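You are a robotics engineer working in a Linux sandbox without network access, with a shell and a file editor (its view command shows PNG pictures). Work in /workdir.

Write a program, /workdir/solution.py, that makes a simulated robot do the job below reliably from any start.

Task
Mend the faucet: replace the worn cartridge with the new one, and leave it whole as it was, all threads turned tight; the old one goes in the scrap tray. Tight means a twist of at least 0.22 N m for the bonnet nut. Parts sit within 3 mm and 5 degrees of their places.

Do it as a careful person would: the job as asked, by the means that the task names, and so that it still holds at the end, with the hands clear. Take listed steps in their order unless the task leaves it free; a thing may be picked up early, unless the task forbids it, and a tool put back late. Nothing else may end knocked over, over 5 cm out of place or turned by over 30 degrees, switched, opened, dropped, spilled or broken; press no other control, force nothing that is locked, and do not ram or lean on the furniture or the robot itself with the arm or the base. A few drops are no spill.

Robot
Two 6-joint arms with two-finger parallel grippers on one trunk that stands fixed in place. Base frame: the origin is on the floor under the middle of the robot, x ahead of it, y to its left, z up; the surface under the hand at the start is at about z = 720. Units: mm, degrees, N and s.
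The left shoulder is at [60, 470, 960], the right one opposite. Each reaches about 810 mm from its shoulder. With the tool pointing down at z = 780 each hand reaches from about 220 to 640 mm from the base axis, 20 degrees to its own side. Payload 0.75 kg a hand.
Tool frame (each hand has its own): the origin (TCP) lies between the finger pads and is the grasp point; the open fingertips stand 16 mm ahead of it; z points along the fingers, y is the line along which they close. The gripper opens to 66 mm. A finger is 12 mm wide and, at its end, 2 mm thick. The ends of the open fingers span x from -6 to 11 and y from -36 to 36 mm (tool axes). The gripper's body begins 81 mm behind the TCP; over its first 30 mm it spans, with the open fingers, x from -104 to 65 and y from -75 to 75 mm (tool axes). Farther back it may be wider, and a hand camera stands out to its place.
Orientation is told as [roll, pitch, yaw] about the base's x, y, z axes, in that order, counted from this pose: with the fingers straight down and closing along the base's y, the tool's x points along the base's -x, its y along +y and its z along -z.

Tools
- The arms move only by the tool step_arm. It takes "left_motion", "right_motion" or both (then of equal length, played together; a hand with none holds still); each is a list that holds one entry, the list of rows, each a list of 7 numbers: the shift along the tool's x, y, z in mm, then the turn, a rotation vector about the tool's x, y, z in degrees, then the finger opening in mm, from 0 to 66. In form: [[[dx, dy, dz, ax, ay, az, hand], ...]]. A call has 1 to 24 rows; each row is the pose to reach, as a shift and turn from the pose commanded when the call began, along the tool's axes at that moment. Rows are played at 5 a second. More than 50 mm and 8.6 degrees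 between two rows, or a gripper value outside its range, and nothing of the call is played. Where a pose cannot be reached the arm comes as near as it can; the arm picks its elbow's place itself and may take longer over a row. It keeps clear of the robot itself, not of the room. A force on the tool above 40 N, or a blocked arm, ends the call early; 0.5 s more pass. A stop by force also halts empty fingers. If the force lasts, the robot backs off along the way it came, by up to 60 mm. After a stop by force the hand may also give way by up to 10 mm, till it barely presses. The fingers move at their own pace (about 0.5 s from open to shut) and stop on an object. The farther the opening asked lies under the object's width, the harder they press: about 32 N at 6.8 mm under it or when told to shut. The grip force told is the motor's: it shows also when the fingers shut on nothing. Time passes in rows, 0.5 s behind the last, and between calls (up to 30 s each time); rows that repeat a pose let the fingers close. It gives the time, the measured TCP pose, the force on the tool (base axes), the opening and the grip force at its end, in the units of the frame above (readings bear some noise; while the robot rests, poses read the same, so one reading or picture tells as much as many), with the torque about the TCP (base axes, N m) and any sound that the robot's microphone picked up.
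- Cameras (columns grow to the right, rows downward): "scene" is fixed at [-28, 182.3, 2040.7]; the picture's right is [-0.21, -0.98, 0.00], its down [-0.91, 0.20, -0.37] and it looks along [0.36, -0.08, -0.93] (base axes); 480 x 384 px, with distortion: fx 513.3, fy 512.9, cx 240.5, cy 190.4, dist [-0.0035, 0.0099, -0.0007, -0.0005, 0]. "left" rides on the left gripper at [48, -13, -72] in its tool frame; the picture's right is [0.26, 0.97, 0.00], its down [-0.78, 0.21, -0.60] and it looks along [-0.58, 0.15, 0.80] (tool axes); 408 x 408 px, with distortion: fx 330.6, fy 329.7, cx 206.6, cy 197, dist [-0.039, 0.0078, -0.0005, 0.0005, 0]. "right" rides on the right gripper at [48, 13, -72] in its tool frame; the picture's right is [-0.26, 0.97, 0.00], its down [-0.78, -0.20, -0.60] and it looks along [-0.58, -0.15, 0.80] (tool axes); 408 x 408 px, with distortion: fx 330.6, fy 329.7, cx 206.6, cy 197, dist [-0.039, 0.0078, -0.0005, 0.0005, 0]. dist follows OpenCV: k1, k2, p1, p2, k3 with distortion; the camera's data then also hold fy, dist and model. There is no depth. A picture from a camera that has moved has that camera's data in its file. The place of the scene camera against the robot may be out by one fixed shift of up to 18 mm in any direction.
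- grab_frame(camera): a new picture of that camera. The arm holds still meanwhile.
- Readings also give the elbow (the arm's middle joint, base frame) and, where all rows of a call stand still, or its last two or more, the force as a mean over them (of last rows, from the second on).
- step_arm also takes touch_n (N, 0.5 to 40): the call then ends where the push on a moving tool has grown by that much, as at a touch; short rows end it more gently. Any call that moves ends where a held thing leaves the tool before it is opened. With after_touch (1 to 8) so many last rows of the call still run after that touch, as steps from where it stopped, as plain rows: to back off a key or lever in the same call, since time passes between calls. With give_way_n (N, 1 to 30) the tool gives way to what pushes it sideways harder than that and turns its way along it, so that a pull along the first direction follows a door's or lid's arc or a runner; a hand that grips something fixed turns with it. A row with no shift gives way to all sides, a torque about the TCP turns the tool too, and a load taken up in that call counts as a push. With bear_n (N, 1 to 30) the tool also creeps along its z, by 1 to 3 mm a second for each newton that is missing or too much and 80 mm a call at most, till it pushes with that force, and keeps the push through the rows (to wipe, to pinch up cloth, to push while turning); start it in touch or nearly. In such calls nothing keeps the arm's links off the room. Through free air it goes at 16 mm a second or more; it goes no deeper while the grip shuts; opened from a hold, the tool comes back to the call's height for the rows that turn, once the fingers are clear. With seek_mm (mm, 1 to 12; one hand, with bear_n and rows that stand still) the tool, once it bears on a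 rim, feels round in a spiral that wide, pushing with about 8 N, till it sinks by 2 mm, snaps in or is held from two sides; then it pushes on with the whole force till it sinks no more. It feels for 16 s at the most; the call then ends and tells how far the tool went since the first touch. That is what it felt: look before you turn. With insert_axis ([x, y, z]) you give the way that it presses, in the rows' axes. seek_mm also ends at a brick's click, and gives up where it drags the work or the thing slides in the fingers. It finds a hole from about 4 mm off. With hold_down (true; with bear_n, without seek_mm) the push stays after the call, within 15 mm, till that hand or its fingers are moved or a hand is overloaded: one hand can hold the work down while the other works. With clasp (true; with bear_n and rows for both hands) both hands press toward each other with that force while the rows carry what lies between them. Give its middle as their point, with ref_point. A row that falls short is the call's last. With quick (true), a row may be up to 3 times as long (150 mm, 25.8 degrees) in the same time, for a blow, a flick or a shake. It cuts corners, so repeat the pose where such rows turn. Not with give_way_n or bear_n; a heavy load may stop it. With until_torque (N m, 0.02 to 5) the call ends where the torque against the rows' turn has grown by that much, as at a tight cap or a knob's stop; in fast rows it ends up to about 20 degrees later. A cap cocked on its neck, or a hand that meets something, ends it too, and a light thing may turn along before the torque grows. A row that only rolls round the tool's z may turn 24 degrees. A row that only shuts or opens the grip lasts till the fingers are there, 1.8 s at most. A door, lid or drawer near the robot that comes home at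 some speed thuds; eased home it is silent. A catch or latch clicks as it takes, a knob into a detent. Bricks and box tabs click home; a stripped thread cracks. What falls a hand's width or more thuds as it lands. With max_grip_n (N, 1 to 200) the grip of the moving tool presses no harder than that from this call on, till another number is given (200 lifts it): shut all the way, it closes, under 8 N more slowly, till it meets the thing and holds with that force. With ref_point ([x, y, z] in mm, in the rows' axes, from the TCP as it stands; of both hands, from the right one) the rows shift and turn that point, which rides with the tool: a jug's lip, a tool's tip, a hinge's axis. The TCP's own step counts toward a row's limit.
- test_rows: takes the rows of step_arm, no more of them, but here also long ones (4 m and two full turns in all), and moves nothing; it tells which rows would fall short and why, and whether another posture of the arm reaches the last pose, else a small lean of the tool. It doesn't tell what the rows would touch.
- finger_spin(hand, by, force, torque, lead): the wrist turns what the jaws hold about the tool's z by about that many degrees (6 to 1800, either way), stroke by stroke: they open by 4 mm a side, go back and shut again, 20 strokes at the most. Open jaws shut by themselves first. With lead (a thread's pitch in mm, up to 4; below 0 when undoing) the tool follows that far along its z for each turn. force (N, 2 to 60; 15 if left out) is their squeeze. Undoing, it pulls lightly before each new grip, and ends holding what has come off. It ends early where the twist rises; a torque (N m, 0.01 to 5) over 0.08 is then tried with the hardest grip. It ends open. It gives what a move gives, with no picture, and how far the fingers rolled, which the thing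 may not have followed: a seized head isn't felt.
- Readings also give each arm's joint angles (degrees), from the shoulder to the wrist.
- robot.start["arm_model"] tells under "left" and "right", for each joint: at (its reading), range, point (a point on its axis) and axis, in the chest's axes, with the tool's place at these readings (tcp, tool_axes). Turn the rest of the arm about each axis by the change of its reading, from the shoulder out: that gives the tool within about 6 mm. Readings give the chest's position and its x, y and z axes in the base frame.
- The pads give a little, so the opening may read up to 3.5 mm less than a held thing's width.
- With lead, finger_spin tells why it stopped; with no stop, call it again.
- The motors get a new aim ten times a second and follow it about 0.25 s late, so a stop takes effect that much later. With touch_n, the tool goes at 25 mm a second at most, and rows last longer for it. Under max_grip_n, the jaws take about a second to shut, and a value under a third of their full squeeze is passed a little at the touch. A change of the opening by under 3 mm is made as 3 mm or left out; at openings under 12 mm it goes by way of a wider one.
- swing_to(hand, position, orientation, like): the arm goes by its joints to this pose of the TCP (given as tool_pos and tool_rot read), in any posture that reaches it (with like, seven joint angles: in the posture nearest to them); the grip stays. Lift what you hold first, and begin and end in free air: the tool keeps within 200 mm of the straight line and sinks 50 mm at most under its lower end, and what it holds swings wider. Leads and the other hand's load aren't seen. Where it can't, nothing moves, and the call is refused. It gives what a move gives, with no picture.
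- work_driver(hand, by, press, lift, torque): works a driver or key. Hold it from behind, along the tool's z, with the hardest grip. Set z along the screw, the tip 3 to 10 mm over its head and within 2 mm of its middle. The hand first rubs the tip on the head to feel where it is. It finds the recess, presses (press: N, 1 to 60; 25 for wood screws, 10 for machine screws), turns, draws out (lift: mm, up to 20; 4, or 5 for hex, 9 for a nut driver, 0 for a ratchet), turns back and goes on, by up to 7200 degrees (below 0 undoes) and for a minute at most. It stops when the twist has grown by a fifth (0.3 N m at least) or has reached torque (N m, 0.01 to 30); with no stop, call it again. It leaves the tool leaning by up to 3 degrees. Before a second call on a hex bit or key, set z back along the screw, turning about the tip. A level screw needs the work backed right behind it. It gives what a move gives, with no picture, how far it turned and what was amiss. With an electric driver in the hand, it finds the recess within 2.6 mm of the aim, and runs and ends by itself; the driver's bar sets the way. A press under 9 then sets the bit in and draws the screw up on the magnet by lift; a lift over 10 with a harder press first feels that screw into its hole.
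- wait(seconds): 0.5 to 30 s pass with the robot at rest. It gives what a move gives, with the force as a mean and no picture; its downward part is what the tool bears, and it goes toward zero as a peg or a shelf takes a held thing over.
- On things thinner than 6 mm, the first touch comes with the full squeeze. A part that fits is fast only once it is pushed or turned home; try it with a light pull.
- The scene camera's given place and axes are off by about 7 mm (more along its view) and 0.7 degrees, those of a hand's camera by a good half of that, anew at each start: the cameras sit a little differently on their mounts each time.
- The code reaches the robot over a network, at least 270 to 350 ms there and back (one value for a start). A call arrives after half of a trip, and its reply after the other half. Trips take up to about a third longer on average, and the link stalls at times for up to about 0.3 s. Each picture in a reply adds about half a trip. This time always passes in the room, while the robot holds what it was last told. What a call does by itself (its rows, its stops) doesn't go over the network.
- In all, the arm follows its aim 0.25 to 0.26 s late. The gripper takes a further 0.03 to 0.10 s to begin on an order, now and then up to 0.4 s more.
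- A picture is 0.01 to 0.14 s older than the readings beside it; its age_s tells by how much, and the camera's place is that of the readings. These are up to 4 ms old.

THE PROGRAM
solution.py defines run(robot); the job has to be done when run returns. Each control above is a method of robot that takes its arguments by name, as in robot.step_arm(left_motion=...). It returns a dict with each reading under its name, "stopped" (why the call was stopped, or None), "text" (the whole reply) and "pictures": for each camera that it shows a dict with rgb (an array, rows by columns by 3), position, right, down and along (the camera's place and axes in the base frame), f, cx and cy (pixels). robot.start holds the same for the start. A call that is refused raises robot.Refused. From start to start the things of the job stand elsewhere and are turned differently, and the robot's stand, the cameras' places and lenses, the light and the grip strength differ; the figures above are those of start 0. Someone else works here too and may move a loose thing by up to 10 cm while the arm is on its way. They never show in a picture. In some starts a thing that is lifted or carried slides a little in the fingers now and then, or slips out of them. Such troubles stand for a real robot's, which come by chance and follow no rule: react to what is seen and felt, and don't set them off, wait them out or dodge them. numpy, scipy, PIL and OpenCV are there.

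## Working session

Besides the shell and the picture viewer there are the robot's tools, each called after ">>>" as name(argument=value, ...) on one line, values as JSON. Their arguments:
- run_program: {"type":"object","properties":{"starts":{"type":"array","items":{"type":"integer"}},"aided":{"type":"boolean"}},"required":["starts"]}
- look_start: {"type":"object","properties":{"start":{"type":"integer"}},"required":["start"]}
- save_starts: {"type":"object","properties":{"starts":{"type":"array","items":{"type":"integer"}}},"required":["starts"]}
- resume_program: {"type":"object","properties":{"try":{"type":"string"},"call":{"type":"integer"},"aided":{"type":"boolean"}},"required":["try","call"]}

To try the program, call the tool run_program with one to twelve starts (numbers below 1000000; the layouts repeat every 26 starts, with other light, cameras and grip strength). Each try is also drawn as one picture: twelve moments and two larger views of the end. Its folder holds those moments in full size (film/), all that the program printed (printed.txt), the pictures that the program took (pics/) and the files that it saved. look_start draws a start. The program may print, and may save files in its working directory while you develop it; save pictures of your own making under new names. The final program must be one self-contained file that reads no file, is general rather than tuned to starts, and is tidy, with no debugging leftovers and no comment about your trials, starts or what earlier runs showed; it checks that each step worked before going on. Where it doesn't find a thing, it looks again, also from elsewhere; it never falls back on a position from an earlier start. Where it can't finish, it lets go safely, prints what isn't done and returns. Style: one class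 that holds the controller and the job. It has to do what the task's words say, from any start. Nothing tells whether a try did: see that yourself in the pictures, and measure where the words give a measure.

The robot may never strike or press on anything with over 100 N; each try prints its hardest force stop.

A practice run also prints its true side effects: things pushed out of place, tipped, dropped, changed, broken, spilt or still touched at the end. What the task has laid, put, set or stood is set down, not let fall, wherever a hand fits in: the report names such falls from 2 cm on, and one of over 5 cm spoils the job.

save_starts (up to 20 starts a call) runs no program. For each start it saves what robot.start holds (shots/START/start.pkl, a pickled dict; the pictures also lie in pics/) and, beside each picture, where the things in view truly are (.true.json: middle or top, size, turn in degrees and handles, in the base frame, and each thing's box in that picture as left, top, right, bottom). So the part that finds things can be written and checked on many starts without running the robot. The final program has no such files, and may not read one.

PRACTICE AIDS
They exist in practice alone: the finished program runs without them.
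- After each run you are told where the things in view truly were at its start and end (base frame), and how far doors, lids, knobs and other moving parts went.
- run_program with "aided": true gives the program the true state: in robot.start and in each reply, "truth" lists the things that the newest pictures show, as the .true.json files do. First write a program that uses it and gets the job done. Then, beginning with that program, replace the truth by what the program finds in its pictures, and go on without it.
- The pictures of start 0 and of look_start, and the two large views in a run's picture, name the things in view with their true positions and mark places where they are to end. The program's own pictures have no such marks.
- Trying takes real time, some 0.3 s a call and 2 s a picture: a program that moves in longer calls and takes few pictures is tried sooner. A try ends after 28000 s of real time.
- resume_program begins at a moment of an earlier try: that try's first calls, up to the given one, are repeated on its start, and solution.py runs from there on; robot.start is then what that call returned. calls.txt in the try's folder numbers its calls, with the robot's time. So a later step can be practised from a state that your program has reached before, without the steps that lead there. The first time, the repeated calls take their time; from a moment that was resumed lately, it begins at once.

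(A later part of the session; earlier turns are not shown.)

```bash
cd /workdir; cat src/p3.py
```

```text
class FaucetRepair:
    """Drives the two arms, keeps track of where the things are, and does the job."""

    def __init__(self, robot):
        self.robot = robot
        self.arms = [make_arm(robot.start, hand) for hand in HANDS]
        self.main = self.arms[0]
        self.places = dict(table=pose(TABLE * UP), trunk=ALONE)
        self.fitted = ["worn", "nut", "dome", "lever"]
        self.snaps = 0
        self.variant = 0

    # ------------------------------------------------------------ motors

    def read(self, arm, reply):
        arm.q = fused(arm, np.array(reply[arm.hand + "_joint angles"], float)[JOINTS], read_tool(reply, arm.hand))
        arm.width = reply[arm.hand + "_width"]
        arm.push, arm.twist = reply[arm.hand + "_ft_force"][2], reply[arm.hand + "_moment"][2]

    def send(self, arm, rows, **options):
        """Play rows of steps from the present aim. Tells whether they ran to their end."""
        motion = [[[*map(float, row), float(arm.opening)] for row in rows]]
        reply = self.robot.step_arm(**{arm.hand + "_motion": motion}, **options)
        self.read(arm, reply)
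        self.snaps += "heard: snap" in reply["text"]
        whole = not reply["stopped"] and "out of reach" not in reply["text"]
        arm.aim = nudged(arm.aim, rows[-1]) if whole else read_tool(reply, arm.hand)
        arm.anchored &= whole
        if arm.held and arm.width < 0.45 * PARTS[arm.held]["width"]:
            self.lose(arm)
        return whole

    def lose(self, arm):
        name, arm.held = arm.held, None
        if name not in self.fitted:
            self.places[name] = upright((*true_tool(arm)[:2, 3], TABLE))
        raise RuntimeError("the %s has slipped out of the fingers" % NAMES[name])

    def aim_at(self, arm, path):
        """Give the motors these joint angles to aim at, one a row, with more rows where a step is too long."""
        aims = [arm.aim]
        for q in path:
            last = aims[-1]
            step = between(last, chain(arm, q)[0])
            count = int(max(norm(step[:3]) / 48, norm(step[3:]) / 8.4)) + 1
            aims += [nudged(last, step * k / count) for k in range(1, count + 1)]
        return all(self.send(arm, [between(arm.aim, aim) for aim in aims[k:k + 24]]) for k in range(1, len(aims), 24))

    def anchor(self, arm):
        """Make sure of what the motors aim at, which is unknown at first and after a stop."""
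        if not arm.anchored:
            arm.trim = np.zeros(6)
            q = arm.q + slack(arm, arm.q, 0)
            aim = chain(arm, q)[0]
            turn = Rotation.from_matrix((aim @ FINGERS_DOWN)[:3, :3]).as_euler("xyz", degrees=True)
            reply = self.robot.swing_to(hand=arm.hand, position=aim[:3, 3].tolist(), orientation=turn.tolist(),
                                        like=np.insert(q, 2, 0).tolist())
            self.read(arm, reply)
            arm.aim, arm.anchored = aim, True

    def relax(self, arm):
        """Take all push or pull off the tool. The robot may have eased it off unasked, so the aim is set anew."""
        arm.anchored = False
        self.anchor(arm)

    def follow(self, arm, path):
        """Move the joints along a path, leading each by its slack, and tell whether they come to rest at its end."""
        self.anchor(arm)
        sense, aims = np.zeros(6), []
        for before, q in zip([arm.q] + path, path):
            sense = np.clip(sense + (q - before) / 0.04, -1, 1)
            aims.append(q + slack(arm, q, sense))
        self.aim_at(arm, aims + aims[-1:] * 2 + [path[-1] + slack(arm, path[-1], 0)])
        gap = gap_to(true_tool(arm), true_tool(arm, path[-1]))
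        arm.anchored &= norm(gap[:3]) < 20 and norm(gap[3:]) < 3.5
        return arm.anchored

    def settle(self, arm, tool, within):
        """Nudge the joints in free air till the tool is about that near to a pose, by the wrist if that will do."""
        weights = np.array([1, 1, 0.5, 1, 1, 1]) / within
        for _ in range(6):
            if abs(gap_to(true_tool(arm), tool) * weights).max() < 1:
                return
            for still in ([0, 1, 2], [1, 2], [2], []):
                damping = np.where(np.isin(range(6), still), 1e3, 0.1)
                target = chain(arm, arm.q)[0] @ inverse(true_tool(arm)) @ tool
                goal = arm.q + joint_step(arm, arm.q, target, weights * (2, 2, 1, 1, 1, 1), damping)
                if abs(gap_to(true_tool(arm, goal), tool) * weights).max() < 0.7:
                    break
            moved = abs(goal - arm.q) > 0.04
            self.follow(arm, [goal])
            arm.trim += 0.5 * moved * np.clip(goal - arm.q, -0.5, 0.5)

    def glide(self, arm, tool):
        """Move the tool along a straight line to a pose."""
        start = true_tool(arm)
        step = between(start, tool)
        path = [arm.q]
        for t in eased(int(max(norm(step[:3]) / 12, norm(step[3:]) / 4)) + 2):
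            path.append(joints_for(arm, nudged(start, step * t), path[-1]))
            if path[-1] is None:
                raise RuntimeError("a straight move runs out of reach")
        return self.follow(arm, path[1:])

    def bear(self, arm, tool, most):
        """Work straight down to a pose, pushing harder while something resists. Gives the way that is left."""
        force, stalls, left, snaps = 0.0, 0, true_tool(arm)[2, 3] - tool[2, 3], self.snaps
        for _ in range(60):
            q = joints_for(arm, raised(tool, max(left - 4, 0)), arm.q)
            if q is None or left < 1 or stalls > 1 + most / 12 or self.snaps > snaps:
                break
            aim, full = leading(arm, q, force)
            if not self.aim_at(arm, [aim] * 2):
                force = most = 0.85 * force
            before, left = left, true_tool(arm)[2, 3] - tool[2, 3]
            if before - left > 0.9:
                stalls = 0
            elif force >= most or not full or arm.push > 33:
                stalls += 1
            else:
                force = min(most, force + 1.5 + force / 5)
        self.relax(arm)
        return left

    def draw(self, arm, height, hauls):
        """Pull straight up by a height, setting the hand upright between hauls. Tells whether it gets there."""
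        start = true_tool(arm)
        for _ in range(hauls):
            gap, going = np.zeros(6), True
            while going and gap[2] < height and norm(gap[3:5]) < 2.4:
                going = self.send(arm, [between(arm.aim, raised(arm.aim, way)) for way in (2.5, 5)])
                going &= arm.aim[2, 3] - chain(arm, arm.q)[0][2, 3] < 72
                gap = gap_to(start, true_tool(arm))
            self.relax(arm)
            if gap[2] >= height:
                return True
            self.glide(arm, raised(start, gap[2]))
        return False

    def roll(self, arm, angle, rate, **options):
        """Turn the tool about its own axis, clockwise from above, by so many degrees a row."""
        count = int(abs(angle) / rate) + 1
        return self.send(arm, [(0, 0, 0, 0, 0, angle * k / count) for k in range(1, count + 1)], **options)

    def set_jaws(self, arm, opening, **options):
        arm.opening = opening
        self.send(arm, [np.zeros(6)] * 2, **options)

    def grip(self, arm, name):
        """Shut the jaws on a part and make sure that they have it."""
        self.set_jaws(arm, 0)
        if not -4.5 < arm.width - PARTS[name]["width"] < 2.5:
            raise RuntimeError("the fingers have missed the " + NAMES[name])
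        arm.held, arm.hold = name, inverse(true_tool(arm)) @ self.places[name]
        arm.hold[1, 3] = 0

    def let_go(self, arm):
        if arm.held and arm.held not in self.fitted:
            self.places[arm.held] = true_tool(arm) @ arm.hold
        arm.held = None
        self.set_jaws(arm, OPEN)

    # ------------------------------------------------------------ keeping clear

    def solids(self, *but):
        """(shape, pose) of the things that stand about."""
        gone = but + tuple(arm.held for arm in self.arms)
        return [(SHAPES[name], place) for name, place in self.places.items() if name not in gone]

    def clear(self, arm, path, margins, load=None, but=()):
        """Whether the arm keeps these margins to all things at these joint angles. load: (part, its pose in the tool)."""
        load = load or (arm.held and (arm.held, arm.hold))
        extra = hand_points(arm.hand, OPEN)
        if load:
            extra = np.vstack([extra, carry(load[1], outline(SHAPES[load[0]], UP)[0][::3])])
        points = np.array([arm_points(arm, q, extra) for q in path])
        skin = -np.reshape(margins, (-1, 1))
        return not any(inside(shape, carry(inverse(place), points), skin - shape.get("berth", 0)).any()
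                       for shape, place in self.solids(*but))

    def route(self, arm, goal):
        """The lowest way for the joints to the goal that clears all things, as its corners."""
        near = norm(gap_to(true_tool(arm), true_tool(arm, goal))[:2]) < 40
        heights = (0,) * int(near) + (890, 930, 970, 1010, 1050, 1090, 1130)
        for margin, back, height in itertools.product((22, 12, 4, -3), ((0, 0), (110, 0), (0, 110)), heights):
            first, last = (backed_joints(arm, q, way) for q, way in zip((arm.q, goal), back))
            if first is None or last is None:
                continue
            corners = [arm.q, first, lifted_joints(arm, first, height), lifted_joints(arm, last, height), last, goal]
            if any(q is None for q in corners):
                continue
            path = [q for a, b in zip(corners, corners[1:]) for leg in paced(arm, a, b, 0.5) for q in leg]
            spots = np.array([true_tool(arm, q)[:3, 3] for q in path])
            gaps = [spots - end for end in (spots[0], spots[-1])]
            margins = np.min([np.minimum(0.4 * abs(gap[:, 2]), 6) + 0.3 * norm(gap[:, :2], 1) for gap in gaps], 0)
            if spots[:, 2].min() > min(spots[0, 2], spots[-1, 2]) - 8 and self.clear(arm, path, margins.clip(0, margin)):
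                return corners
        raise RuntimeError("there is no clear way for the %s arm" % arm.hand)

    def travel(self, arm, goal):
        """Take the arm to these joint angles, over whatever stands in the way, with the other one drawn back."""
        for other in self.arms:
            if other is not arm and not np.allclose(goal, self.berth(arm)):
                self.park(other)
        for pace in (1, 0.5, 0.3):
            self.anchor(arm)
            arm.trim = np.zeros(6)
            corners = self.route(arm, goal)
            legs = [leg for a, b in zip(corners, corners[1:]) if a is not b for leg in paced(arm, a, b, pace)]
            if all(self.follow(arm, leg) for leg in legs):
                return
        raise RuntimeError("the %s arm is stopped on its way" % arm.hand)

    def berth(self, arm):
        """The joints that draw an arm back in front of its shoulder, out of the way and out of the picture."""
        return joints_for(arm, upright(arm.shoulder + (200, 0.05 * arm.shoulder[1], 100)) @ FINGERS_DOWN)

    def park(self, arm):
        if abs(self.berth(arm) - arm.q).max() > 8:
            self.travel(arm, self.berth(arm))

    # ------------------------------------------------------------ seeing

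    def scene(self):
        picture = self.robot.grab_frame(camera="scene")["pictures"]["scene"]
        return make_view(picture, camera_pose(picture))

    def look(self, arm, fingers=False):
        """A view from a hand's camera. It can also serve to measure where the camera sits on the hand."""
        picture = self.robot.grab_frame(camera=arm.hand)["pictures"][arm.hand]
        arm.q = fused(arm, arm.q, camera_pose(picture) @ inverse(arm.mount))
        tool = true_tool(arm)
        view = make_view(picture, tool @ nudged(arm.mount, arm.error[12:]))
        if fingers:
            fit = locate(view, [(finger_shape(arm.width), np.eye(4))], tool, np.array([4, 4, 5, .4, .4, .4]), 28, 40)
            if fit["support"] > 0.5:
                tool = fit["pose"]
                arm.sightings.append(sighting(view, fit, None))
        mask_fingers(view, tool, arm.width)
        return view

    def face(self, arm, point, distance, side, lean=0):
        """Bring a hand's camera to where it sees a point from a distance and a side. Tells whether it can."""
        line = np.array([0.31, -0.31, 0.9] if arm.held else [0, -0.25, 0.97])
        spot, outward = carry(arm.mount, line * distance), point - arm.shoulder
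        tool = upright(point, np.degrees(np.arctan2(outward[1], outward[0])) + side) @ FINGERS_DOWN @ pose(-spot)
        for angle in range(lean, 61, 5):
            q = joints_for(arm, tipped(arm, tool, point, angle))
            if q is not None and self.clear(arm, [q], 25):
                self.travel(arm, q)
                return True
        return False
```

```bash
cd /workdir; cat src/p4.py
```

```text
    def seat(self, name):
        return raised(self.places["faucet"], PARTS[name]["seat"])

    def put_faucet(self, place):
        self.places["faucet"] = place
        self.places.update({name: self.seat(name) for name in self.fitted})

    def calibrate(self, arm, free=False):
        """Find the arm's errors from all its sightings. The faucet's place is found with them if it is free."""
        def faucet(values):
            return self.places["faucet"] @ upright((*values[:2], RIM), values[2])

        def misfit(values):
            error = values[:18]
            mount = nudged(arm.mount, error[12:])
            parts = [error / ARM_ERROR, values[18:] / (40 if free else 0.01)]
            for q, seen, weight in arm.sightings:
                wanted = ALONE if q is None else inverse(true_tool(arm, q, error)) @ faucet(values[18:])
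                off = weight @ between(mount @ seen, wanted)
                parts.append(off / (1 + off @ off / 400) ** 0.25)
            return np.concatenate(parts)

        values = least_squares(misfit, np.r_[arm.error, 0, 0, 0], x_scale=np.r_[ARM_ERROR, 3, 3, 1]).x
        arm.error = values[:18]
        if free:
            self.put_faucet(raised(faucet(values[18:]), -RIM))

    def sight_faucet(self, arm, view):
        """Find the faucet in a view by the lever's dots and its outline, and note it for the arm's calibration."""
        group = [(SHAPES["faucet"], pose(-RIM * UP))]
        group += [(SHAPES[name], pose((PARTS[name]["seat"] - RIM) * UP)) for name in self.fitted if name != "nut"]
        blockers = [(SHAPES["nut"], self.seat("nut"))] if self.fitted[-1:] == ["nut"] else []
        known = sum(q is not None for q, _, _ in arm.sightings)
        guesses = [raised(self.places["faucet"], RIM)] if known else []
        if "lever" in self.fitted:
            top = PARTS["lever"]["seat"]
            guesses += [raised(lever, RIM - top) for lever in lever_dots(view, TABLE + top + 28.8)[:2]]
        for guess in guesses:
            spread = np.array([8, 8, 8, 3.5, 3.5, 4])
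            fit = locate(view, group, guess, spread / (1 + known), 16, 400 // (1 + known), blockers)
            if fit["support"] > 0.45 and fit["shown"] > 0.4:
                fit = refine(view, group, fit["pose"], fit["pose"], 3 * spread, blockers)
                arm.sightings.append(sighting(view, fit, arm.q))
                return fit["pose"]
        return None

    def learn_arm(self, arm, views):
        """Look at the faucet from several sides to learn how the arm and its camera are truly built."""
        seen = 0
        for view in views:
            if self.face(arm, self.places["faucet"][:3, 3] + RIM * UP, *view):
                if self.sight_faucet(arm, self.look(arm, fingers=True)) is not None:
                    self.calibrate(arm, arm is self.main)
                    seen += 1
        if seen < 2 or all(q is not None for q, _, _ in arm.sightings):
            raise RuntimeError("the %s hand's camera does not see enough of the faucet" % arm.hand)

    def find_faucet(self, scene):
        """Look from high up where the scene suggests the faucet, till a hand's camera sees it."""
        guesses = [place for _, place in faucet_guesses(scene)
                   if min(norm((place[:3, 3] - arm.shoulder)[:2]) for arm in self.arms) < REACH + 40]
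        for place, (distance, side) in itertools.product(guesses, ((280, 0), (300, 60), (300, -60))):
            self.put_faucet(place)
            self.main = arm = min(self.arms, key=lambda arm: norm(place[:3, 3] - arm.shoulder))
            if self.face(arm, place[:3, 3] + RIM * UP, distance, side):
                rim = self.sight_faucet(arm, self.look(arm, fingers=True))
                if rim is not None:
                    self.put_faucet(upright((*rim[:2, 3], TABLE), yaw_of(rim)))
                    self.calibrate(arm, True)
                    return
        raise RuntimeError("the faucet is not to be seen")

    def survey(self):
        """Find the things, and calibrate both arms on the faucet."""
        for arm in self.arms:
            arm.sightings, arm.error = [], np.zeros(18)
            self.park(arm)
        scene = self.scene()
        self.find_faucet(scene)
        score, leaflet = leaflet_guess(scene, self.places["faucet"])
        if score > 0.4:
            self.places["leaflet"] = leaflet
        self.places.update(tray=tray_guess(scene)[1], new=tinted_spots(scene, "blue", TABLE + 25)[0][1])
        self.learn_arm(self.main, ((220, 80), (220, -80), (260, 0, 20), (190, 0)))
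        helper, = (arm for arm in self.arms if arm is not self.main)
        self.learn_arm(helper, ((260, 0, 20), (220, 70, 20), (220, -70, 20), (200, 0, 20)))
        return True

    def sight(self, arm, name):
        """Look for a loose thing from where the arm is, and note its place. Tells whether it is seen."""
        view, expected = self.look(arm), self.places[name]
        blockers = [(SHAPES[other], self.places[other]) for other in ["faucet", *self.fitted]]
        if arm.held:
            mask(view, project(view, carry(true_tool(arm) @ arm.hold, outline(SHAPES[arm.held], UP)[0])))
        spread = (6, 6, 1.5, 0.5, 0.5, PARTS[name]["vague"] if name in PARTS else 5)
        fit = find_part(view, name, upright((*expected[:2, 3], TABLE), yaw_of(expected)), spread, 20, blockers)
        if fit is None or fit["support"] < 0.6:
            fits = [find_part(view, name, guess, spread, 12, blockers)
                    for guess in standing_guesses(view, name, expected[:2, 3], blockers)]
            fit = max(filter(None, fits + [fit]), key=lambda fit: fit["support"], default=None)
        if fit:
            self.places[name] = upright(fit["pose"][:3, 3], yaw_of(fit["pose"]))
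        return fit is not None

    def find(self, arm, name):
        """Look for a loose thing from where the arm is, then from higher up and from other sides."""
        if self.sight(arm, name):
            return
        for distance, side in ((300, 0), (340, 80), (340, -80)):
            if self.face(arm, self.places[name][:3, 3], distance, side) and self.sight(arm, name):
                return
        raise RuntimeError("the %s is not to be seen" % NAMES[name])

    def check_hold(self, arm):
        """See how the held part lies in the fingers, since it may have slid in them."""
        view, group = self.look(arm), [(SHAPES[arm.held], arm.hold)]
        tool = true_tool(arm)
        for slide, spread in itertools.product((0, 9, 18), ((2, 0.8, 4, 1.5, 4, 2), (5, 1, 6, 3, 14, 5))):
            fit = locate(view, group, raised(tool, -slide), np.array(spread), 20, 80)
            if fit["support"] > 0.55 and fit["shown"] > 0.3:
                arm.hold = inverse(tool) @ fit["pose"] @ arm.hold
                return
        raise RuntimeError("the %s is not seen in the fingers" % NAMES[arm.held])

    def gauge(self, view, name):
        """Note how far a view shows a part of the faucet to stand above its seat, and give that height."""
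        seat = upright(self.seat(name)[:3, 3], yaw_of(self.places[name]))
        blockers = [(SHAPES[other], self.places[other]) for other in ["faucet", *self.fitted] if other != name]
        spread = np.array([0.6, 0.6, 8, 1, 1, PARTS[name]["vague"] if name in ROUND else 2])
        fits = [locate(view, [(SHAPES[name], ALONE)], raised(seat, height), spread, 12, 24, blockers)
                for height in np.arange(0, PARTS[name]["entry"] + 1, 10)]
        fit = max(fits, key=lambda fit: fit["support"] - 0.1 * norm((fit["pose"] - seat)[:2, 3]))
        if fit["support"] < 0.45:
            raise RuntimeError("the %s is not seen on the faucet" % NAMES[name])
        height = fit["pose"][2, 3] - seat[2, 3]
        self.places[name] = raised(seat, height if height > 3 else 0)
        return height

    # ------------------------------------------------------------ planning

    def stance(self, arm, name, place, hold, loaded):
        """The joints for hovering over a part's place, or None if the hand can't get down there with this hold."""
        tool, on_faucet = place @ inverse(hold), place[2, 3] > TABLE + 80
        path = [joints_for(arm, tool)]
        for height in (10, 30, 50):
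            path.append(None if path[-1] is None else joints_for(arm, raised(tool, height), path[-1]))
        if path[-1] is None:
            return None
        but = (name, "faucet", *self.fitted) if on_faucet else (name, "table")
        if not self.clear(arm, path, 7, (name, hold) if loaded else None, but):
            return None
        if on_faucet:
            return joints_for(arm, raised(tool, headroom(name)), path[-1])
        return path[-1]

    def free_spots(self, name, room):
        """Spots on the table near the faucet that have this much room all round."""
        spots = carry(self.places["faucet"], [(x, y, 0) for x in range(-175, 176, 25) for y in range(-425, 426, 25)])
        for shape, place in self.solids(name, "table"):
            columns = carry(inverse(place), spots[:, None] + np.outer((10, 40, 80, 160, 240), UP))
            spots = spots[~inside(shape, columns, -room).any(1)]
        return spots

    def resting_spots(self, arm, name):
        """Where an arm may lay a part aside, the handiest spot first, sparing those that both arms reach."""
        spots = self.free_spots(name, 55)
        out = [norm((spots - each.shoulder)[:, :2], 1) for each in sorted(self.arms, key=lambda each: each is not arm)]
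        cost = 0.5 * norm(spots - self.places["faucet"][:3, 3], 1) + 2 * abs(out[0] - 400).clip(90) + 3 * (720 - out[1]).clip(0)
        cost += 2 * (330 - spots[:, 0]).clip(0)
        for room in (70, 85, 100, 115):
            cost += 30 * ~(spots[:, None] == self.free_spots(name, room)).all(2).any(1)
        return spots[np.argsort(cost)]

    def goals(self, arm, name, goal, hold):
        """The poses at which a part would be where it should, the best first."""
        turns = (0, 30, -30, 60, -60, 90, -90, 120, -120, 150, -150, 180)
        if goal == "faucet":
            return [self.seat(name) @ pose(turn=(yaw_of(FINGERS_DOWN @ hold) + 180 + turn) * UP) for turn in turns
                    ] if name in ROUND else [self.seat(name)]
        if goal == "tray":
            spots = carry(self.places["tray"], [(x, y, 4) for y in (0, -12, 12) for x in (0, -26, 26)])
        elif goal == "table":
            spots = self.resting_spots(arm, name)
        else:
            return [upright((*goal[:2], TABLE), goal[2] + turn) for turn in (turns if name in ROUND else (0, 8, -8))]
        poses = []
        for spot in spots[:40]:
            outward = np.degrees(np.arctan2(*(spot - arm.shoulder)[1::-1]))
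            poses += [upright(spot, outward + yaw_of(FINGERS_DOWN @ hold) + turn) for turn in turns]
        return poses

    def landing(self, arm, name, goal, hold):
        """(pose, joints for hovering) at which an arm can put a part held like this, or None."""
        for place in self.goals(arm, name, goal, hold):
            hover = self.stance(arm, name, place, hold, True)
            if hover is not None:
                return place, hover
        return None

    def direct_way(self, name, start, goal):
        """(arm, tool pose, joints for hovering) with which one arm takes a part from a pose to its goal, or None."""
        if name in ROUND:
            start = upright(start[:3, 3], yaw_of(self.places["faucet"]))
        exact = start[2, 3] > TABLE + 80 or goal == "faucet"
        arms = [self.main] if exact else sorted(self.arms, key=lambda arm: norm(start[:3, 3] - arm.shoulder))
        for grasp, arm in itertools.product(grasps(name, exact, self.variant), arms):
            hover = self.stance(arm, name, start, inverse(grasp), False)
            if hover is not None and self.landing(arm, name, goal, inverse(grasp)):
                return arm, start @ grasp, hover
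        return None

    def plan(self, name, goal):
        """(arm, tool pose, joints for hovering, where to put it) for the next move of a part toward its goal."""
        start = self.places[name]
        way = self.direct_way(name, start, goal)
        if way:
            return (*way, goal)
        spots = self.free_spots(name, 48) if self.direct_way(name, start, "table") else np.zeros((0, 3))
        shared = np.max([norm(spots - arm.shoulder, 1) for arm in self.arms], 0) + 2 * (290 - spots[:, 0]).clip(0)
        for spot, yaw in itertools.product(spots[np.argsort(shared)][:30], range(0, 360, 45)):
            way = self.direct_way(name, upright(spot, yaw), goal) and self.direct_way(name, start, (*spot[:2], yaw))
            if way:
                return (*way, (*spot[:2], yaw))
        raise RuntimeError("neither arm can bring the %s to the %s" % (NAMES[name], goal))
```

```bash
cd /workdir; cat src/p5.py; cat dev/build.py dev/ed.py dev/x4.py dev/x6.py
```

```text
    # ------------------------------------------------------------ handling

    def resight(self, arm, name):
        """Add a look at the faucet from where the arm is to its calibration, and see how its top part sits."""
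        view = self.look(arm, fingers=True)
        if self.gauge(view, name) < 3 and self.sight_faucet(arm, view) is not None:
            self.calibrate(arm, arm is self.main)

    def reach(self, arm, tool):
        """Bring the hand straight down to a pose."""
        self.glide(arm, raised(tool, 22))
        self.settle(arm, raised(tool, 22), 2)
        self.glide(arm, tool)
        self.settle(arm, tool, 1)

    def rise(self, arm, height):
        """Take the hand straight up, as far as the arm's length and the spout allow."""
        for way in range(height, 0, -5):
            tool = raised(true_tool(arm), way)
            q = joints_for(arm, tool, arm.q)
            if q is not None and (tool[2, 3] - way > TABLE + RIM or self.clear(arm, [q], 4, but=[*PARTS, "tray"])):
                self.glide(arm, tool)
                return

    def approach(self, name, goal):
        """Hover over a part with the arm and turn of the hand that suit its goal, wherever it is by now."""
        for _ in range(6):
            arm, tool, hover, target = self.plan(name, goal)
            self.travel(arm, hover)
            expected = self.places[name]
            if name in self.fitted:
                self.resight(arm, name)
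            else:
                self.find(arm, name)
            gap = gap_to(expected, self.places[name]) * (1, 1, 1, 1, 1, name not in ROUND)
            if norm(gap) < 6 and abs(arm.q - hover).max() < 3:
                return arm, pose(self.places[name][:3, 3], gap[3:]) @ pose(-expected[:3, 3]) @ tool, target
        raise RuntimeError("the %s does not stay where it is seen" % NAMES[name])

    def pick(self, name, goal):
        """Take a part off the faucet or the table. Gives the arm and where it is to put the part."""
        arm, tool, target = self.approach(name, goal)
        self.reach(arm, tool)
        if name == "nut" and name in self.fitted:
            self.unscrew(arm, tool)
        else:
            self.grip(arm, name)
        if name in self.fitted:
            off = raised(tool, self.seat(name)[2, 3] - self.places[name][2, 3] + PARTS[name]["entry"] + 4)
            if not self.draw(arm, off[2, 3] - true_tool(arm)[2, 3], 1 if name == "nut" else 6):
                raise RuntimeError("the %s does not come off" % NAMES[name])
            self.fitted.remove(name)
            self.glide(arm, raised(off, headroom(name) - PARTS[name]["entry"] - 4))
        else:
            self.rise(arm, 30)
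        self.check_hold(arm)
        return arm, target

    def hover_for(self, arm, goal):
        """Carry the held part to above its goal and check the hold. Gives the pose that the part is to have."""
        for _ in range(3):
            landing = self.landing(arm, arm.held, goal, arm.hold)
            if landing is None:
                raise RuntimeError("the %s can't be put in place as it is held" % NAMES[arm.held])
            hold = arm.hold
            self.travel(arm, landing[1])
            self.check_hold(arm)
            if norm(between(hold, arm.hold)) < 6:
                break
        return landing[0]

    def set_down(self, arm, place, doubt=8):
        """Lower the held part, the last bit by feel, till it rests at a place; let go and draw back."""
        tool = place @ inverse(arm.hold)
        self.glide(arm, raised(tool, doubt))
        self.bear(arm, raised(tool, -20), 3)
        self.let_go(arm)
        self.rise(arm, 50)

    def put(self, arm, goal):
        """Set the held part down on the table or in the tray, and see that it is there."""
        name, place = arm.held, self.hover_for(arm, goal)
        if goal == "tray":
            self.find(arm, "tray")
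            place = self.hover_for(arm, goal)
        self.set_down(arm, place)
        self.find(arm, name)
        if goal == "tray" and (abs(carry(inverse(self.places["tray"]), self.places[name][:3, 3])[:2]) > (52, 37)).any():
            raise RuntimeError("the %s is not in the tray" % NAMES[name])

    def enter(self, arm, place):
        """Feel for the opening with light pecks, each a little to another side. Gives the tool's pose at the seat."""
        entry = PARTS[arm.held]["entry"]
        for ring, angle in [(0, 0)] + [(ring, angle) for ring in (1.2, 2.4) for angle in (0, 120, 240, 60, 180, 300)]:
            tool = pose(carry(upright((0, 0, 0), angle), (ring, 0, 0))) @ place @ inverse(arm.hold)
            self.glide(arm, raised(tool, entry + 5))
            self.settle(arm, raised(tool, entry + 5), 0.6)
            if self.bear(arm, raised(tool, entry - 8), 4) < 3.5:
                return tool
            self.glide(arm, raised(tool, entry + 8))
            self.check_hold(arm)
        raise RuntimeError("the %s does not find its way in" % NAMES[arm.held])

    def press_home(self, arm, name):
        """Press on a part of the faucet with the fingertips."""
        height, opening = PARTS[name]["top"]
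        tool = upright(self.seat(name)[:3, 3] + (height + 16) * UP, yaw_of(true_tool(arm) @ FINGERS_DOWN)) @ FINGERS_DOWN
        over = raised(tool, self.places[name][2, 3] - self.seat(name)[2, 3] + 7)
        self.glide(arm, raised(over, 12))
        self.set_jaws(arm, opening)
        self.glide(arm, over)
        self.settle(arm, over, 0.8)
        self.bear(arm, raised(tool, -5), 30)
        self.rise(arm, 25)
        self.set_jaws(arm, OPEN)

    def fit(self, arm):
        """Put the held part on its seat in the faucet, and see that it sits there."""
        name, snaps, place = arm.held, self.snaps, self.hover_for(arm, "faucet")
        tool = self.enter(arm, place)
        self.fitted.append(name)
        self.places[name] = place
        self.bear(arm, raised(tool, -3 if name == "new" else -8), 3 if name == "nut" else 24)
        self.let_go(arm)
        if name == "nut":
            self.tighten(arm, upright(place[:3, 3] + PARTS[name]["grip"] * UP, yaw_of(tool @ FINGERS_DOWN)) @ FINGERS_DOWN)
        self.rise(arm, 45)
        for presses in range(3):
            if presses:
                self.press_home(arm, name)
            if self.gauge(self.look(arm), name) < 2.5 and (presses or self.snaps > snaps or name not in SNAPPING):
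                return
            if name == "nut":
                break
        raise RuntimeError("the %s does not go home" % NAMES[name])

    # ------------------------------------------------------------ the nut

    def sweep(self, arm, tool):
        """How far the hand can roll from a pose round the nut, back and clockwise."""
        q, ends = joints_for(arm, tool, arm.q), []
        for way in (-1, 1):
            angle, step = 0, np.eye(6)[5] * np.sign(arm.axes[5] @ arm.home[:3, 2])
            while abs((q + step * (angle + 10 * way))[5]) < 160 and self.clear(
                    arm, [q + step * (angle + 10 * way)], 10, but=("faucet", *self.fitted)):
                angle += 10 * way
            ends.append(angle)
        return ends

    def regrip(self, arm, tool, angle):
        """Let go of the nut, roll the open hand to an angle, and take the nut again."""
        if arm.held:
            self.let_go(arm)
        rolled = tool @ pose(turn=angle * UP)
        q = joints_for(arm, tool, arm.q if abs(between(true_tool(arm), tool)[5]) < 90 else None)
        self.roll(arm, (q[5] - arm.q[5]) * np.sign(arm.axes[5] @ arm.home[:3, 2]) + angle, 20)
        self.settle(arm, rolled, 1)
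        self.grip(arm, "nut")

    def unscrew(self, arm, tool):
        """Turn the nut back stroke by stroke till it is off its thread; end holding it."""
        tool = raised(tool, 1)
        back, forth = self.sweep(arm, tool)
        for _ in range(0, 1260, min(forth - back, 330)):
            self.regrip(arm, tool, forth)
            self.roll(arm, -min(forth - back, 330), 14)
        self.regrip(arm, tool, 0)

    def nip_up(self, arm):
        """Turn the nut on by small steps while it resists. Tells whether it is tight by then."""
        readings = []
        for _ in range(16):
            self.roll(arm, 1.5, 2)
            readings.append(arm.twist)
            if min(readings[-2:]) > TIGHT or (len(readings) > 3 and max(readings[-3:]) < 0.17):
                break
        return min(readings[-2:]) > TIGHT

    def tighten(self, arm, tool):
        """Turn the nut down stroke by stroke till it is tight."""
        tool = raised(tool, 1)
        back, forth = self.sweep(arm, tool)
        turned = 0
        while turned < 2200:
            self.regrip(arm, tool, back)
            start = arm.q[5]
            while (stroke := min(forth - back - 15 - abs(arm.q[5] - start), 70)) > 10 and turned < 2200:
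                before = arm.q[5]
                free = self.roll(arm, stroke, 7 if turned < 700 else 3, until_torque=0.14) and arm.twist < 0.2
                if not free and self.nip_up(arm):
                    self.let_go(arm)
                    return
                turned += max(abs(arm.q[5] - before), 20)
        raise RuntimeError("the bonnet nut does not come tight")

    # ------------------------------------------------------------ the job

    def free_hands(self):
        """After a mishap: set down what a hand still carries, open the hands and draw them back."""
        for arm in self.arms:
            if arm.held and arm.held not in self.fitted:
                self.rise(arm, 25)
                with suppress(RuntimeError):
                    self.check_hold(arm)
                place, hover = self.landing(arm, arm.held, "table", arm.hold) or (None, None)
                if place is None:
                    raise RuntimeError("there is no place to set the %s down" % NAMES[arm.held])
                self.travel(arm, hover)
                self.set_down(arm, place, 28)
            elif true_tool(arm)[2, 3] < TABLE + 220 or arm.opening < OPEN:
                self.let_go(arm)
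                self.rise(arm, 45)

    def bring(self, name, goal):
        """Move a part toward its goal. Tells whether it is there, and not just on the table for a new grip."""
        arm, target = self.pick(name, goal)
        if target == "faucet":
            self.fit(arm)
        else:
            self.put(arm, target)
        return target == goal

    def persist(self, step, *arguments):
        """Repeat a step till it tells that it is done. After a mishap the hands are freed, then the grip is varied."""
        mishaps, upset = 0, False
        for _ in range(10):
            self.variant = max(0, mishaps - 1)
            try:
                if upset:
                    self.free_hands()
                upset = False
                if step(*arguments):
                    return True
            except Exception as mishap:
                print("Mishap:", mishap)
                mishaps, upset = mishaps + 1, True
        return False

    def withdraw(self):
        self.free_hands()
        for arm in self.arms:
            self.park(arm)
        return True

    def work(self):
        steps = list(STEPS)
        if self.persist(self.survey):
            while steps and self.persist(self.bring, *steps[0]):
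                steps.pop(0)
        for name, goal in steps:
            print("Not done: the %s is not brought to the %s." % (NAMES[name], goal))
        if not self.persist(self.withdraw):
            print("Not done: the hands are not clear.")
        elif not steps:
            print("The faucet is mended, and the worn cartridge is in the scrap tray.")


def run(robot):
    FaucetRepair(robot).work()
import sys,glob
src=''.join(open(f).read() for f in sorted(glob.glob('/workdir/src/p*.py')))
open('/workdir/dev/prog.py','w').write(src)
if len(sys.argv)>1: src+='\n'+open('/workdir/dev/'+sys.argv[1]).read()
open('/workdir/solution.py','w').write(src)
def sub(f,a,b):
    s=open(f).read(); assert s.count(a)==1,(f,a,s.count(a)); open(f,'w').write(s.replace(a,b))
def cut(f,a,b,new):
    s=open(f).read(); i=s.index(a); j=s.index(b,i) if b else len(s); open(f,'w').write(s[:i]+new+s[j:])
p1,p2,p3,p4,p5=['/workdir/src/p%d.py'%i for i in range(1,6)]
exec(open('/workdir/dev/hy.py').read())
def run(robot):
    import builtins
    out=open('trace.txt','w'); P=builtins.print
    def pr(*a,**k):
        k.pop('file',None); P(*a,file=out,flush=True,**k); s=str(a[0]) if a else ''
        if s.startswith(('Mishap','Not done','The faucet','JUMP','Trace')): P('[%d]'%globals().get('SPY',SimpleNamespace(n=0)).n,*[str(x)[:150] for x in a])
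    globals()['print']=pr
    J,r,resumed=begin(robot); globals()['SPY']=r; r.arms=J.arms
    trace(J,r,'bear draw grip check_hold sight gauge plan enter sweep nip_up press_home free_hands'.split()); record(J,r)
    persist=J.persist; bring=J.bring; J.done=getattr(J,'done',0); skip=[J.done]
    def b(*a):
        save(J,r,a)
        try: return bring(*a)
        except (RuntimeError,robot.Refused): raise
        except Exception: pr('Trace',traceback.format_exc()[-150:]); P(traceback.format_exc(),file=out); raise
    def p(step,*a):
        if resumed and step==J.survey: return True
        if a and skip[0]: skip[0]-=1; return True
        o=persist(step,*a); J.done+=bool(a); return o
    J.persist=p; J.bring=b
    J.work()
    pickle.dump(r.log,open('log.pkl','wb')); pickle.dump(r.views,open('views.pkl','wb'))
exec(open('/workdir/dev/hy.py').read())
def run(robot):
    import builtins
    out=open('trace.txt','w'); P=builtins.print
    globals()['print']=lambda *a,**k: P(*a,file=out,flush=True)
    J,r,resumed=begin(robot); r.arms=J.arms; record(J,r)
    rng=np.random.default_rng(int(abs(robot.start['left_tool_pos'][0])*10+abs(robot.start['right_tool_pos'][1])*1000)); scenes=[]
    def drop(name,goal,h):
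        arm,_=J.pick(name,goal)
        q=joints_for(arm,raised(true_tool(arm),h),arm.q)
        if q is not None: J.follow(arm,[x for leg in paced(arm,arm.q,q) for x in leg])
        t=true_tool(arm); q=joints_for(arm,t@pose(rng.normal(0,3,3),rng.normal(0,5,3)),arm.q)
        if q is not None: J.follow(arm,[x for leg in paced(arm,arm.q,q) for x in leg])
        at=true_tool(arm)@arm.hold; J.let_go(arm); J.rise(arm,45); J.places.pop(name)
        for a in J.arms: J.park(a)
        r.grab_frame(camera='scene'); t=r.truth[name]
        scenes.append(dict(n=r.n,name=name,at=at,pic=r.last['pictures']['scene'],truth=dict(r.truth),places=dict(J.places),fitted=list(J.fitted)))
        P(name,'from',np.int32(at[:3,3]),'->',np.int32(t['centre']),'tilt',t['tilt'],'d %.0f'%norm(t['centre'][:2]-at[:2,3]))
        c=np.array(t['centre'])
        if c[2]>700:
            a=min(J.arms,key=lambda a:norm(a.shoulder-c))
            for d,s in ((230,0),(200,80),(160,-80)):
                if J.face(a,c,d,s): J.look(a); r.views[-1]['lost']=name
        return c[2]>720+100
    try:
        J.survey()
        for a in J.arms: J.park(a)
        high=rng.random()<0.6
        blocked=False
        for name in ('lever','dome','nut'):
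            if high and not blocked: blocked=drop(name,'table',rng.uniform(5,45))
            elif not blocked: J.persist(J.bring,name,'table')
        if not blocked: drop('worn','table',rng.uniform(0,45))
        for name in ('new',)+(() if high else ('nut','dome','lever')):
            drop(name,'table',rng.uniform(20,90))
    except Exception: P(traceback.format_exc()[-200:])
    pickle.dump(r.views,open('views.pkl','wb')); pickle.dump((scenes,J.arms,robot.start),open('scenes.pkl','wb'))
```

```bash
cd /workdir; sed -n 308,347p src/p1.py; cat dev/hy.py dev/ds.py dev/d3.py; cat dev/vw.py dev/lg.py dev/sl.py dev/sv.py dev/tp.py
```

```text
def nearest_edges(view, pixels, normals, reach):
    """For each point: how far along its normal the likeliest edge lies, and how clear that edge is."""
    steps = np.arange(-reach - 1, reach + 1.1, 0.5)
    scan = pixels[:, None] + steps[None, :, None] * normals[:, None]
    sideways = normals[:, None, ::-1] * (1, -1)
    profile = sum(across(sample(view["tensor"], scan + k * sideways), normals[:, None]) for k in (-1.2, 0, 1.2)) / 3
    profile = (profile[:, :-2] + 2 * profile[:, 1:-1] + profile[:, 2:]) / 4
    before, peak, after, steps = profile[:, :-2], profile[:, 1:-1], profile[:, 2:], steps[2:-2]
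    clear = peak ** 2 / (peak ** 2 + view["grain"] ** 2) * ((peak >= before) & (peak > after))
    best = np.arange(len(pixels)), (clear * np.exp(-(steps / reach) ** 2)).argmax(1)
    bend = np.minimum(before[best] - 2 * peak[best] + after[best], -1e-6)
    return steps[best[1]] + np.clip(0.25 * (before[best] - after[best]) / bend, -0.5, 0.5), clear[best]


def refine(view, group, start, expected, spread, blockers=()):
    """Pull a pose onto the picture's edges. Gives the pose, its covariance and the share of edges found."""
    place, prior = start, np.diag(1 / np.square(spread))
    for reach, renew in ((6, True), (4, False), (3, True), (2, False), (2, False)):
        if renew:
            points, along = seen_edges(view, group, place, blockers)
            free = sample(view["free"], project(view, carry(place, points))) > 0.9
            if free.sum() < 20:
                return dict(pose=start, cov=inverse(prior), support=0.0, shown=0.0)
            points, along = points[free], along[free]
        pixels, normals = drawn(view, place, points, along)
        offsets, clear = nearest_edges(view, pixels, normals, reach)
        slopes = np.array([((project(view, carry(nudged(place, step), points)) - pixels) * normals).sum(1) * 100
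                           for step in np.eye(6) / 100]).T
        step, pull = np.zeros(6), prior @ between(place, expected)
        for softness in (0.5, 0.5, 0.3, 0.3, 0.3):
            misfit = offsets - slopes @ step
            weights = clear / (1 + (misfit / (softness * reach)) ** 2) ** 2
            information = slopes.T @ (slopes * weights[:, None]) + prior
            step = np.linalg.solve(information, slopes.T @ (weights * offsets) + pull)
        place = nudged(place, step)
    return dict(pose=place, cov=inverse(information), support=float(np.mean(clear * (abs(misfit) < 1))),
                shown=float(free.mean()))

exec(open('/workdir/dev/hx.py').read())
import os,copy,traceback
def trace(J,r,names,verbose=()):
    def wrap(k):
        f=getattr(J,k)
        def g(*a,**kw):
            n0=r.n; t0=time.process_time(); arm=next((x for x in a if isinstance(x,SimpleNamespace)),None)
            try: o=f(*a,**kw)
            except RuntimeError as e:
                print('%4d-%d %s RAISES %s'%(n0,r.n,k,e)); raise
            s=''
            if k=='bear': s='most %.0f left %.1f'%(a[2],o)+' off %s'%gap_to(a[1],true_tool(arm))
            if k=='settle': s='off %s'%gap_to(a[1],true_tool(arm))
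            if k in('grip',): s='w %.1f hold %s'%(arm.width,between(FINGERS_DOWN,arm.hold))
            if k=='check_hold': s='w %.1f hold %s'%(arm.width,between(FINGERS_DOWN,arm.hold))+cmp(r,arm.held,true_tool(arm)@arm.hold)
            if k=='sight': s='%s %s'%(a[1],o)+cmp(r,a[1],J.places[a[1]])
            if k=='calibrate': s='%s n=%d F %s %.1f'%(arm.error,len(arm.sightings),J.places['faucet'][:2,3],yaw_of(J.places['faucet']))
            if k=='sight_faucet': s='none' if o is None else str(gap_to(raised(J.places['faucet'],RIM),o))
            if k=='roll': s='%.0f %s q6 %.1f twist %.2f'%(a[1],o,arm.q[5],arm.twist)
            if k=='plan': s='%s %s tool %s tilt %.0f -> %s'%(a,o[0].hand,o[1][:3,3],tilt_of(o[1]@FINGERS_DOWN),o[3] if isinstance(o[3],str) else np.array(o[3]))
            if k=='nip_up': s='%s twist %.2f'%(o,arm.twist)
            if k in('sweep',): s=str(o)
            if k=='gauge': s='%s %.1f'%(a[1],o)+cmp(r,a[1],J.places[a[1]])
            if k=='draw': s='%.0f %s'%(a[1],o)
            if k=='travel': s=str(true_tool(arm)[:3,3])
            print('%4d-%d t%.0f %s %s %s'%(n0,r.n,r.t,k,arm.hand[0] if arm else '',s))
            return o
        setattr(J,k,g)
    for k in names: wrap(k)
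MID=dict(lever=(30.5,0,19),dome=(0,0,16),nut=(0,0,11.2),worn=(1.45,0,38.3),new=(1.45,0,38.3),tray=(0,0,14))
def cmp(r,name,place):
    t=r.truth.get(name)
    if not t or r.when.get(name)!=r.n: return ''
    return ' | est-true %s yaw %.0f/%.0f tilt %.0f/%.0f'%(carry(place,MID[name])-t['centre'],yaw_of(place),wrapped(t['yaw']-90),tilt_of(place),t['tilt'])
def save(J,r,tag):
    d={k:v for k,v in J.__dict__.items() if k!='robot' and not callable(v)}
    pickle.dump(d,open('state%d.pkl'%r.n,'wb')); print('=== state',r.n,tag)
def begin(robot):
    if len(robot.start.get('pictures',{}))==3:
        r=Spy(robot); return FaucetRepair(r),r,False
    tr,n=open('/workdir/dev/resume.txt').read().split()
    r=Spy(robot,int(n)); J=FaucetRepair.__new__(FaucetRepair); J.__dict__.update(pickle.load(open('/workdir/runs/%s/state%s.pkl'%(tr,n),'rb'))); J.robot=r; J.variant=0
    return J,r,True
def shot(J,r,name):
    J.look(J.main); t=r.truth.get(name); print('   TRUTH',name,t and (t['centre'],t['yaw'],t['tilt'],t['foot_top_z']),r.when.get(name)==r.n)

def record(J,r):
    J_look=J.look; r.views=[]
    def look(arm,fingers=False):
        v=J_look(arm,fingers); import inspect
        pic={k:x for k,x in r.last['pictures'][arm.hand].items() if k!='rgb'}
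        r.views.append(dict(n=r.n,pic=pic,camera=v['camera'],tool=true_tool(arm),width=arm.width,hand=arm.hand,held=arm.held,hold=arm.hold,places=dict(J.places),fitted=list(J.fitted),
            caller=[f.function for f in inspect.stack(0)[1:6] if f.function!='g'],truth={k:t for k,t in r.truth.items() if r.when[k]==r.n}))
        return v
    J.look=look
import sys; sys.path[:0]=['/workdir/dev']
from prog import *; import pickle,glob,time
from vz import sheet,loadpics
np.set_printoptions(precision=2,suppress=True,linewidth=220,floatmode='fixed',sign=' ')
def data(s):
    run=glob.glob(f'/workdir/runs/0{18 if s<4 else 19 if s<15 else 20}_start{s}')[0]
    st,views,truth,arms,places=pickle.load(open(run+'/log.pkl','rb'))
    c=[c for c in loadpics(run,'scene') if not c['name'].startswith('000')][0]
    t=truth['lever']; yaw=t['yaw']-90; F=np.array(t['centre'][:2])-30.5*np.array([np.cos(np.radians(yaw)),np.sin(np.radians(yaw))])
    return SimpleNamespace(st=st,views=views,truth=truth,arms=arms,places=places,scene=c,faucet=upright((*F,720),yaw))
def overlay(im,view,group,place,col=(0,255,0),s=1):
    p,_=seen_edges(view,group,place,()); 
    for u in project(view,carry(place,p)): cv2.circle(im,tuple(np.int32(((u+.5)*s-.5)*16)),8,col,-1,cv2.LINE_AA,4)
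def views(run):
    V=pickle.load(open(run+'/views.pkl','rb')); P=[c for c in loadpics(run) if not c['name'].endswith('scene')]
    for v in V:
        c=min(P,key=lambda c:norm(np.array(c['position'])-v['pic']['position'])+abs(c.get('age_s',0)-v['pic'].get('age_s',0))); v['rgb']=c['rgb']; v['run']=run.split('/')[-1]
    return V
def remake(v):
    w=make_view(dict(v['pic'],rgb=v['rgb']),v['camera']); mask_fingers(w,v['tool'],v['width']); return w
from ds import *
L=pickle.load(open('/workdir/dev/lost.pkl','rb'))
S=[v for v in L if v['lost'] in v['truth'] and v['truth'][v['lost']]['tilt']>20]
seen={}
for v in S: seen[(v['run'],v['lost'])]=v
S=sorted(seen.values(),key=lambda v:v['lost']); ims=[]; lab=[]
for v in [S[i] for i in (0,1,2,3,4,6,10,15)]:
    w=remake(v); name=v['lost']; t=v['truth'][name]; g=[(SHAPES[name],ALONE)]; t0=time.time()
    c=[]
    for p in fallen_poses(name):
        if abs(tilt_of(p)-t['tilt'])<30: c+=search(w,g,pose((*t['centre'][:2],720))@p,np.array([0,0,0,4,4,4]),30,4)[:1]
    c.sort(key=lambda x:-x[0])
    f=max((locate(w,g,p,np.array([4,4,4,4,4,20 if name!='lever' else 4]),8,30) for _,p in c[:3]),key=lambda f:f['support'])
    print(name,'%.1fs'%(time.time()-t0),np.array([x[0] for x in c[:4]]),f['support'],tilt_of(f['pose']),f['pose'][:3,3],t['centre'])
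    im=cv2.resize(v['rgb'],None,fx=2,fy=2,interpolation=cv2.INTER_CUBIC); overlay(im,w,g,f['pose'],s=2)
    u=np.int32(2*project(w,np.array([t['centre']],float))[0]); im=np.pad(im,((220,220),(220,220),(0,0))); ims.append(im[u[1]+20:u[1]+420,u[0]:u[0]+440])
sheet(ims,'/workdir/dev/s.png',3)
# sheet of the hand views between two call numbers: vw.py run start a b
from ds import *
run=glob.glob('/workdir/runs/%03d_start%s'%(int(sys.argv[1]),sys.argv[2]))[0]; a,b=map(int,sys.argv[3:5])
def views(run):
    V=pickle.load(open(run+'/views.pkl','rb')); P=[c for c in loadpics(run) if not c['name'].endswith('scene')]
    for v in V:
        c=min(P,key=lambda c:norm(np.array(c['position'])-v['pic']['position'])+abs(c.get('age_s',0)-v['pic'].get('age_s',0))); v['rgb']=c['rgb']
    return V
V=[v for v in views(run) if a<=v['n']<=b]
sheet([v['rgb'] for v in V],'/workdir/dev/s.png',4,0.8 if len(V)>4 else 1,['%d %s'%(v['n'],v['caller'][0]) for v in V])
import sys,glob,pickle,numpy as np
np.set_printoptions(precision=1,suppress=True,linewidth=220,floatmode='fixed',sign=' ')
run=[r for r in glob.glob('/workdir/runs/%03d_*'%int(sys.argv[1])) if len(sys.argv)<5 or r.endswith('start'+sys.argv[4])][0]
a,b=int(sys.argv[2]),int(sys.argv[3])
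for n,k,kw,o in pickle.load(open(run+'/log.pkl','rb')):
    if a<=n<=b and k!='grab_frame':
        h=kw.get('hand') or ('left' if 'left_motion' in kw else 'right')
        m=kw.get(h+'_motion'); 
        print(n,'t%.1f'%o['t'],k[:5],h[0],(len(m[0]),np.array(m[0][-1])) if m else '','p',np.array(o[h+'_tool_pos']),'r',np.array(o[h+'_tool_rot']),'F',np.array(o[h+'_ft_force']),'Mz %.2f'%o[h+'_moment'][2],'w',o[h+'_width'],(o['stopped'] or '')[:50])
# sl.py run start part a b : truth of a part against the tool
import sys,glob,pickle,numpy as np
np.set_printoptions(precision=0,suppress=True,linewidth=220,floatmode='fixed',sign=' ')
run=glob.glob('/workdir/runs/%03d_start%s'%(int(sys.argv[1]),sys.argv[2]))[0]; a,b=int(sys.argv[4]),int(sys.argv[5])
h='left'
for n,k,kw,o in pickle.load(open(run+'/log.pkl','rb')):
    h=kw.get('hand') or kw.get('camera') or ('left' if 'left_motion' in kw else 'right')
    if a<=n<=b:
        t=[t for t in o.get('truth',[]) if sys.argv[3] in t['name'] and 'centre' in t]; t=t and (np.array(t[0]['centre']),t[0]['yaw'],t[0]['tilt'])
        if k=='grab_frame': print(n,'grab',t); continue
        m=kw.get(h+'_motion')
        print(n,'t%.1f'%o['t'],k[:5],h[0],(len(m[0]),np.array(m[0][-1])) if m else '','p',np.array(o[h+'_tool_pos']),'w',o[h+'_width'],'f',o[h+'_finger_force'],t,[l[:110] for l in o['text'].split('\n') if 'heard' in l or 'stopped' in l])
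# slides of held parts in the fingers
from ds import *
KEY=dict(lever='lever',dome='dome',nut='nut',worn='worn',new='new c')
for run in sorted(sum([glob.glob('/workdir/runs/%03d_*'%int(a)) for a in sys.argv[1:]],[])):
    L=pickle.load(open(run+'/log.pkl','rb')); prev={}; out=[]
    for n,k,kw,o in L:
        if k=='grab_frame': continue
        for h in HANDS:
            T=read_tool(o,h); near=None
            if o[h+'_finger_force']>15:
                c=[(norm(np.array(t['centre'])-T[:3,3]),t) for t in o.get('truth',[]) if 'centre' in t and 'tray' not in t['name'] and 'leaf' not in t['name']]
                if h in prev: c=[x for x in c if x[1]['name']==prev[h][0]]
                else:
                    w=o[h+'_width']; nm='cartridge' if w<15 else 'lever' if w<46 else 'nut' if w<52.5 else 'dome'
                    c=[x for x in c if nm in x[1]['name']]
                if c:
                    t=min(c,key=lambda x:x[0])[1]; loc=carry(inverse(T),t['centre'])
                    if h in prev and norm(loc-prev[h][1])>3.5 and (loc-prev[h][1])[2]>2.5: out.append('%d %s %s w%.0f tilt%d'%(n,t['name'][:8],np.int32(np.round(loc-prev[h][1])),o[h+'_width'],t['tilt']))
                    prev[h]=(t['name'],loc)
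            else: prev.pop(h,None)
    print(run[14:],'; '.join(out))
# offline planning test on all layouts
from ds import *
class R: pass
for s in (map(int,sys.argv[1:]) if len(sys.argv)>1 else range(26)):
    d=data(s); r=R(); r.start=d.st; J=FaucetRepair(r)
    for a,b in zip(J.arms,d.arms): a.error=b.error; a.q=J.berth(a)
    J.put_faucet(d.faucet); J.main=min(J.arms,key=lambda a:norm(a.shoulder-d.faucet[:3,3]))
    v=make_view(d.scene,camera_pose(d.scene)); J.places['leaflet']=leaflet_guess(v,d.faucet)[1]
    J.places['tray']=upright((*d.truth['tray']['centre'][:2],720),d.truth['tray']['yaw'])
    t=d.truth['new']; J.places['new']=upright((*t['centre'][:2],720),t['yaw']+90)
    out=[]; t0=time.time()
    try:
      for name,goal in [("lever","table"),("dome","table"),("nut","table"),("worn","tray"),("new","faucet"),("nut","faucet"),("dome","faucet"),("lever","faucet")]:
        for k in range(4):
            arm,tool,hover,target=J.plan(name,goal); hold=inverse(tool)@J.places[name]
            place,h2=J.landing(arm,name,target,hold)
            arm.q=hover
            if name in J.fitted: J.fitted.remove(name)
            arm.held,arm.hold=name,hold
            J.route(arm,h2); arm.held=None; arm.q=h2
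            J.places[name]=place
            if target=='faucet': J.fitted.append(name)
            out.append('%s/%s%s%s'%(name,arm.hand[0],'' if tilt_of(tool@FINGERS_DOWN)<1 else '~%d'%round(tilt_of(tool@FINGERS_DOWN)),'' if target=='faucet' else np.int32(carry(inverse(d.faucet),place[:3,3])[:2])))
            if target==goal: break
    except RuntimeError as e: out.append('FAIL '+str(e))
    print(s,'%.1fs'%(time.time()-t0),*out,flush=True)
```

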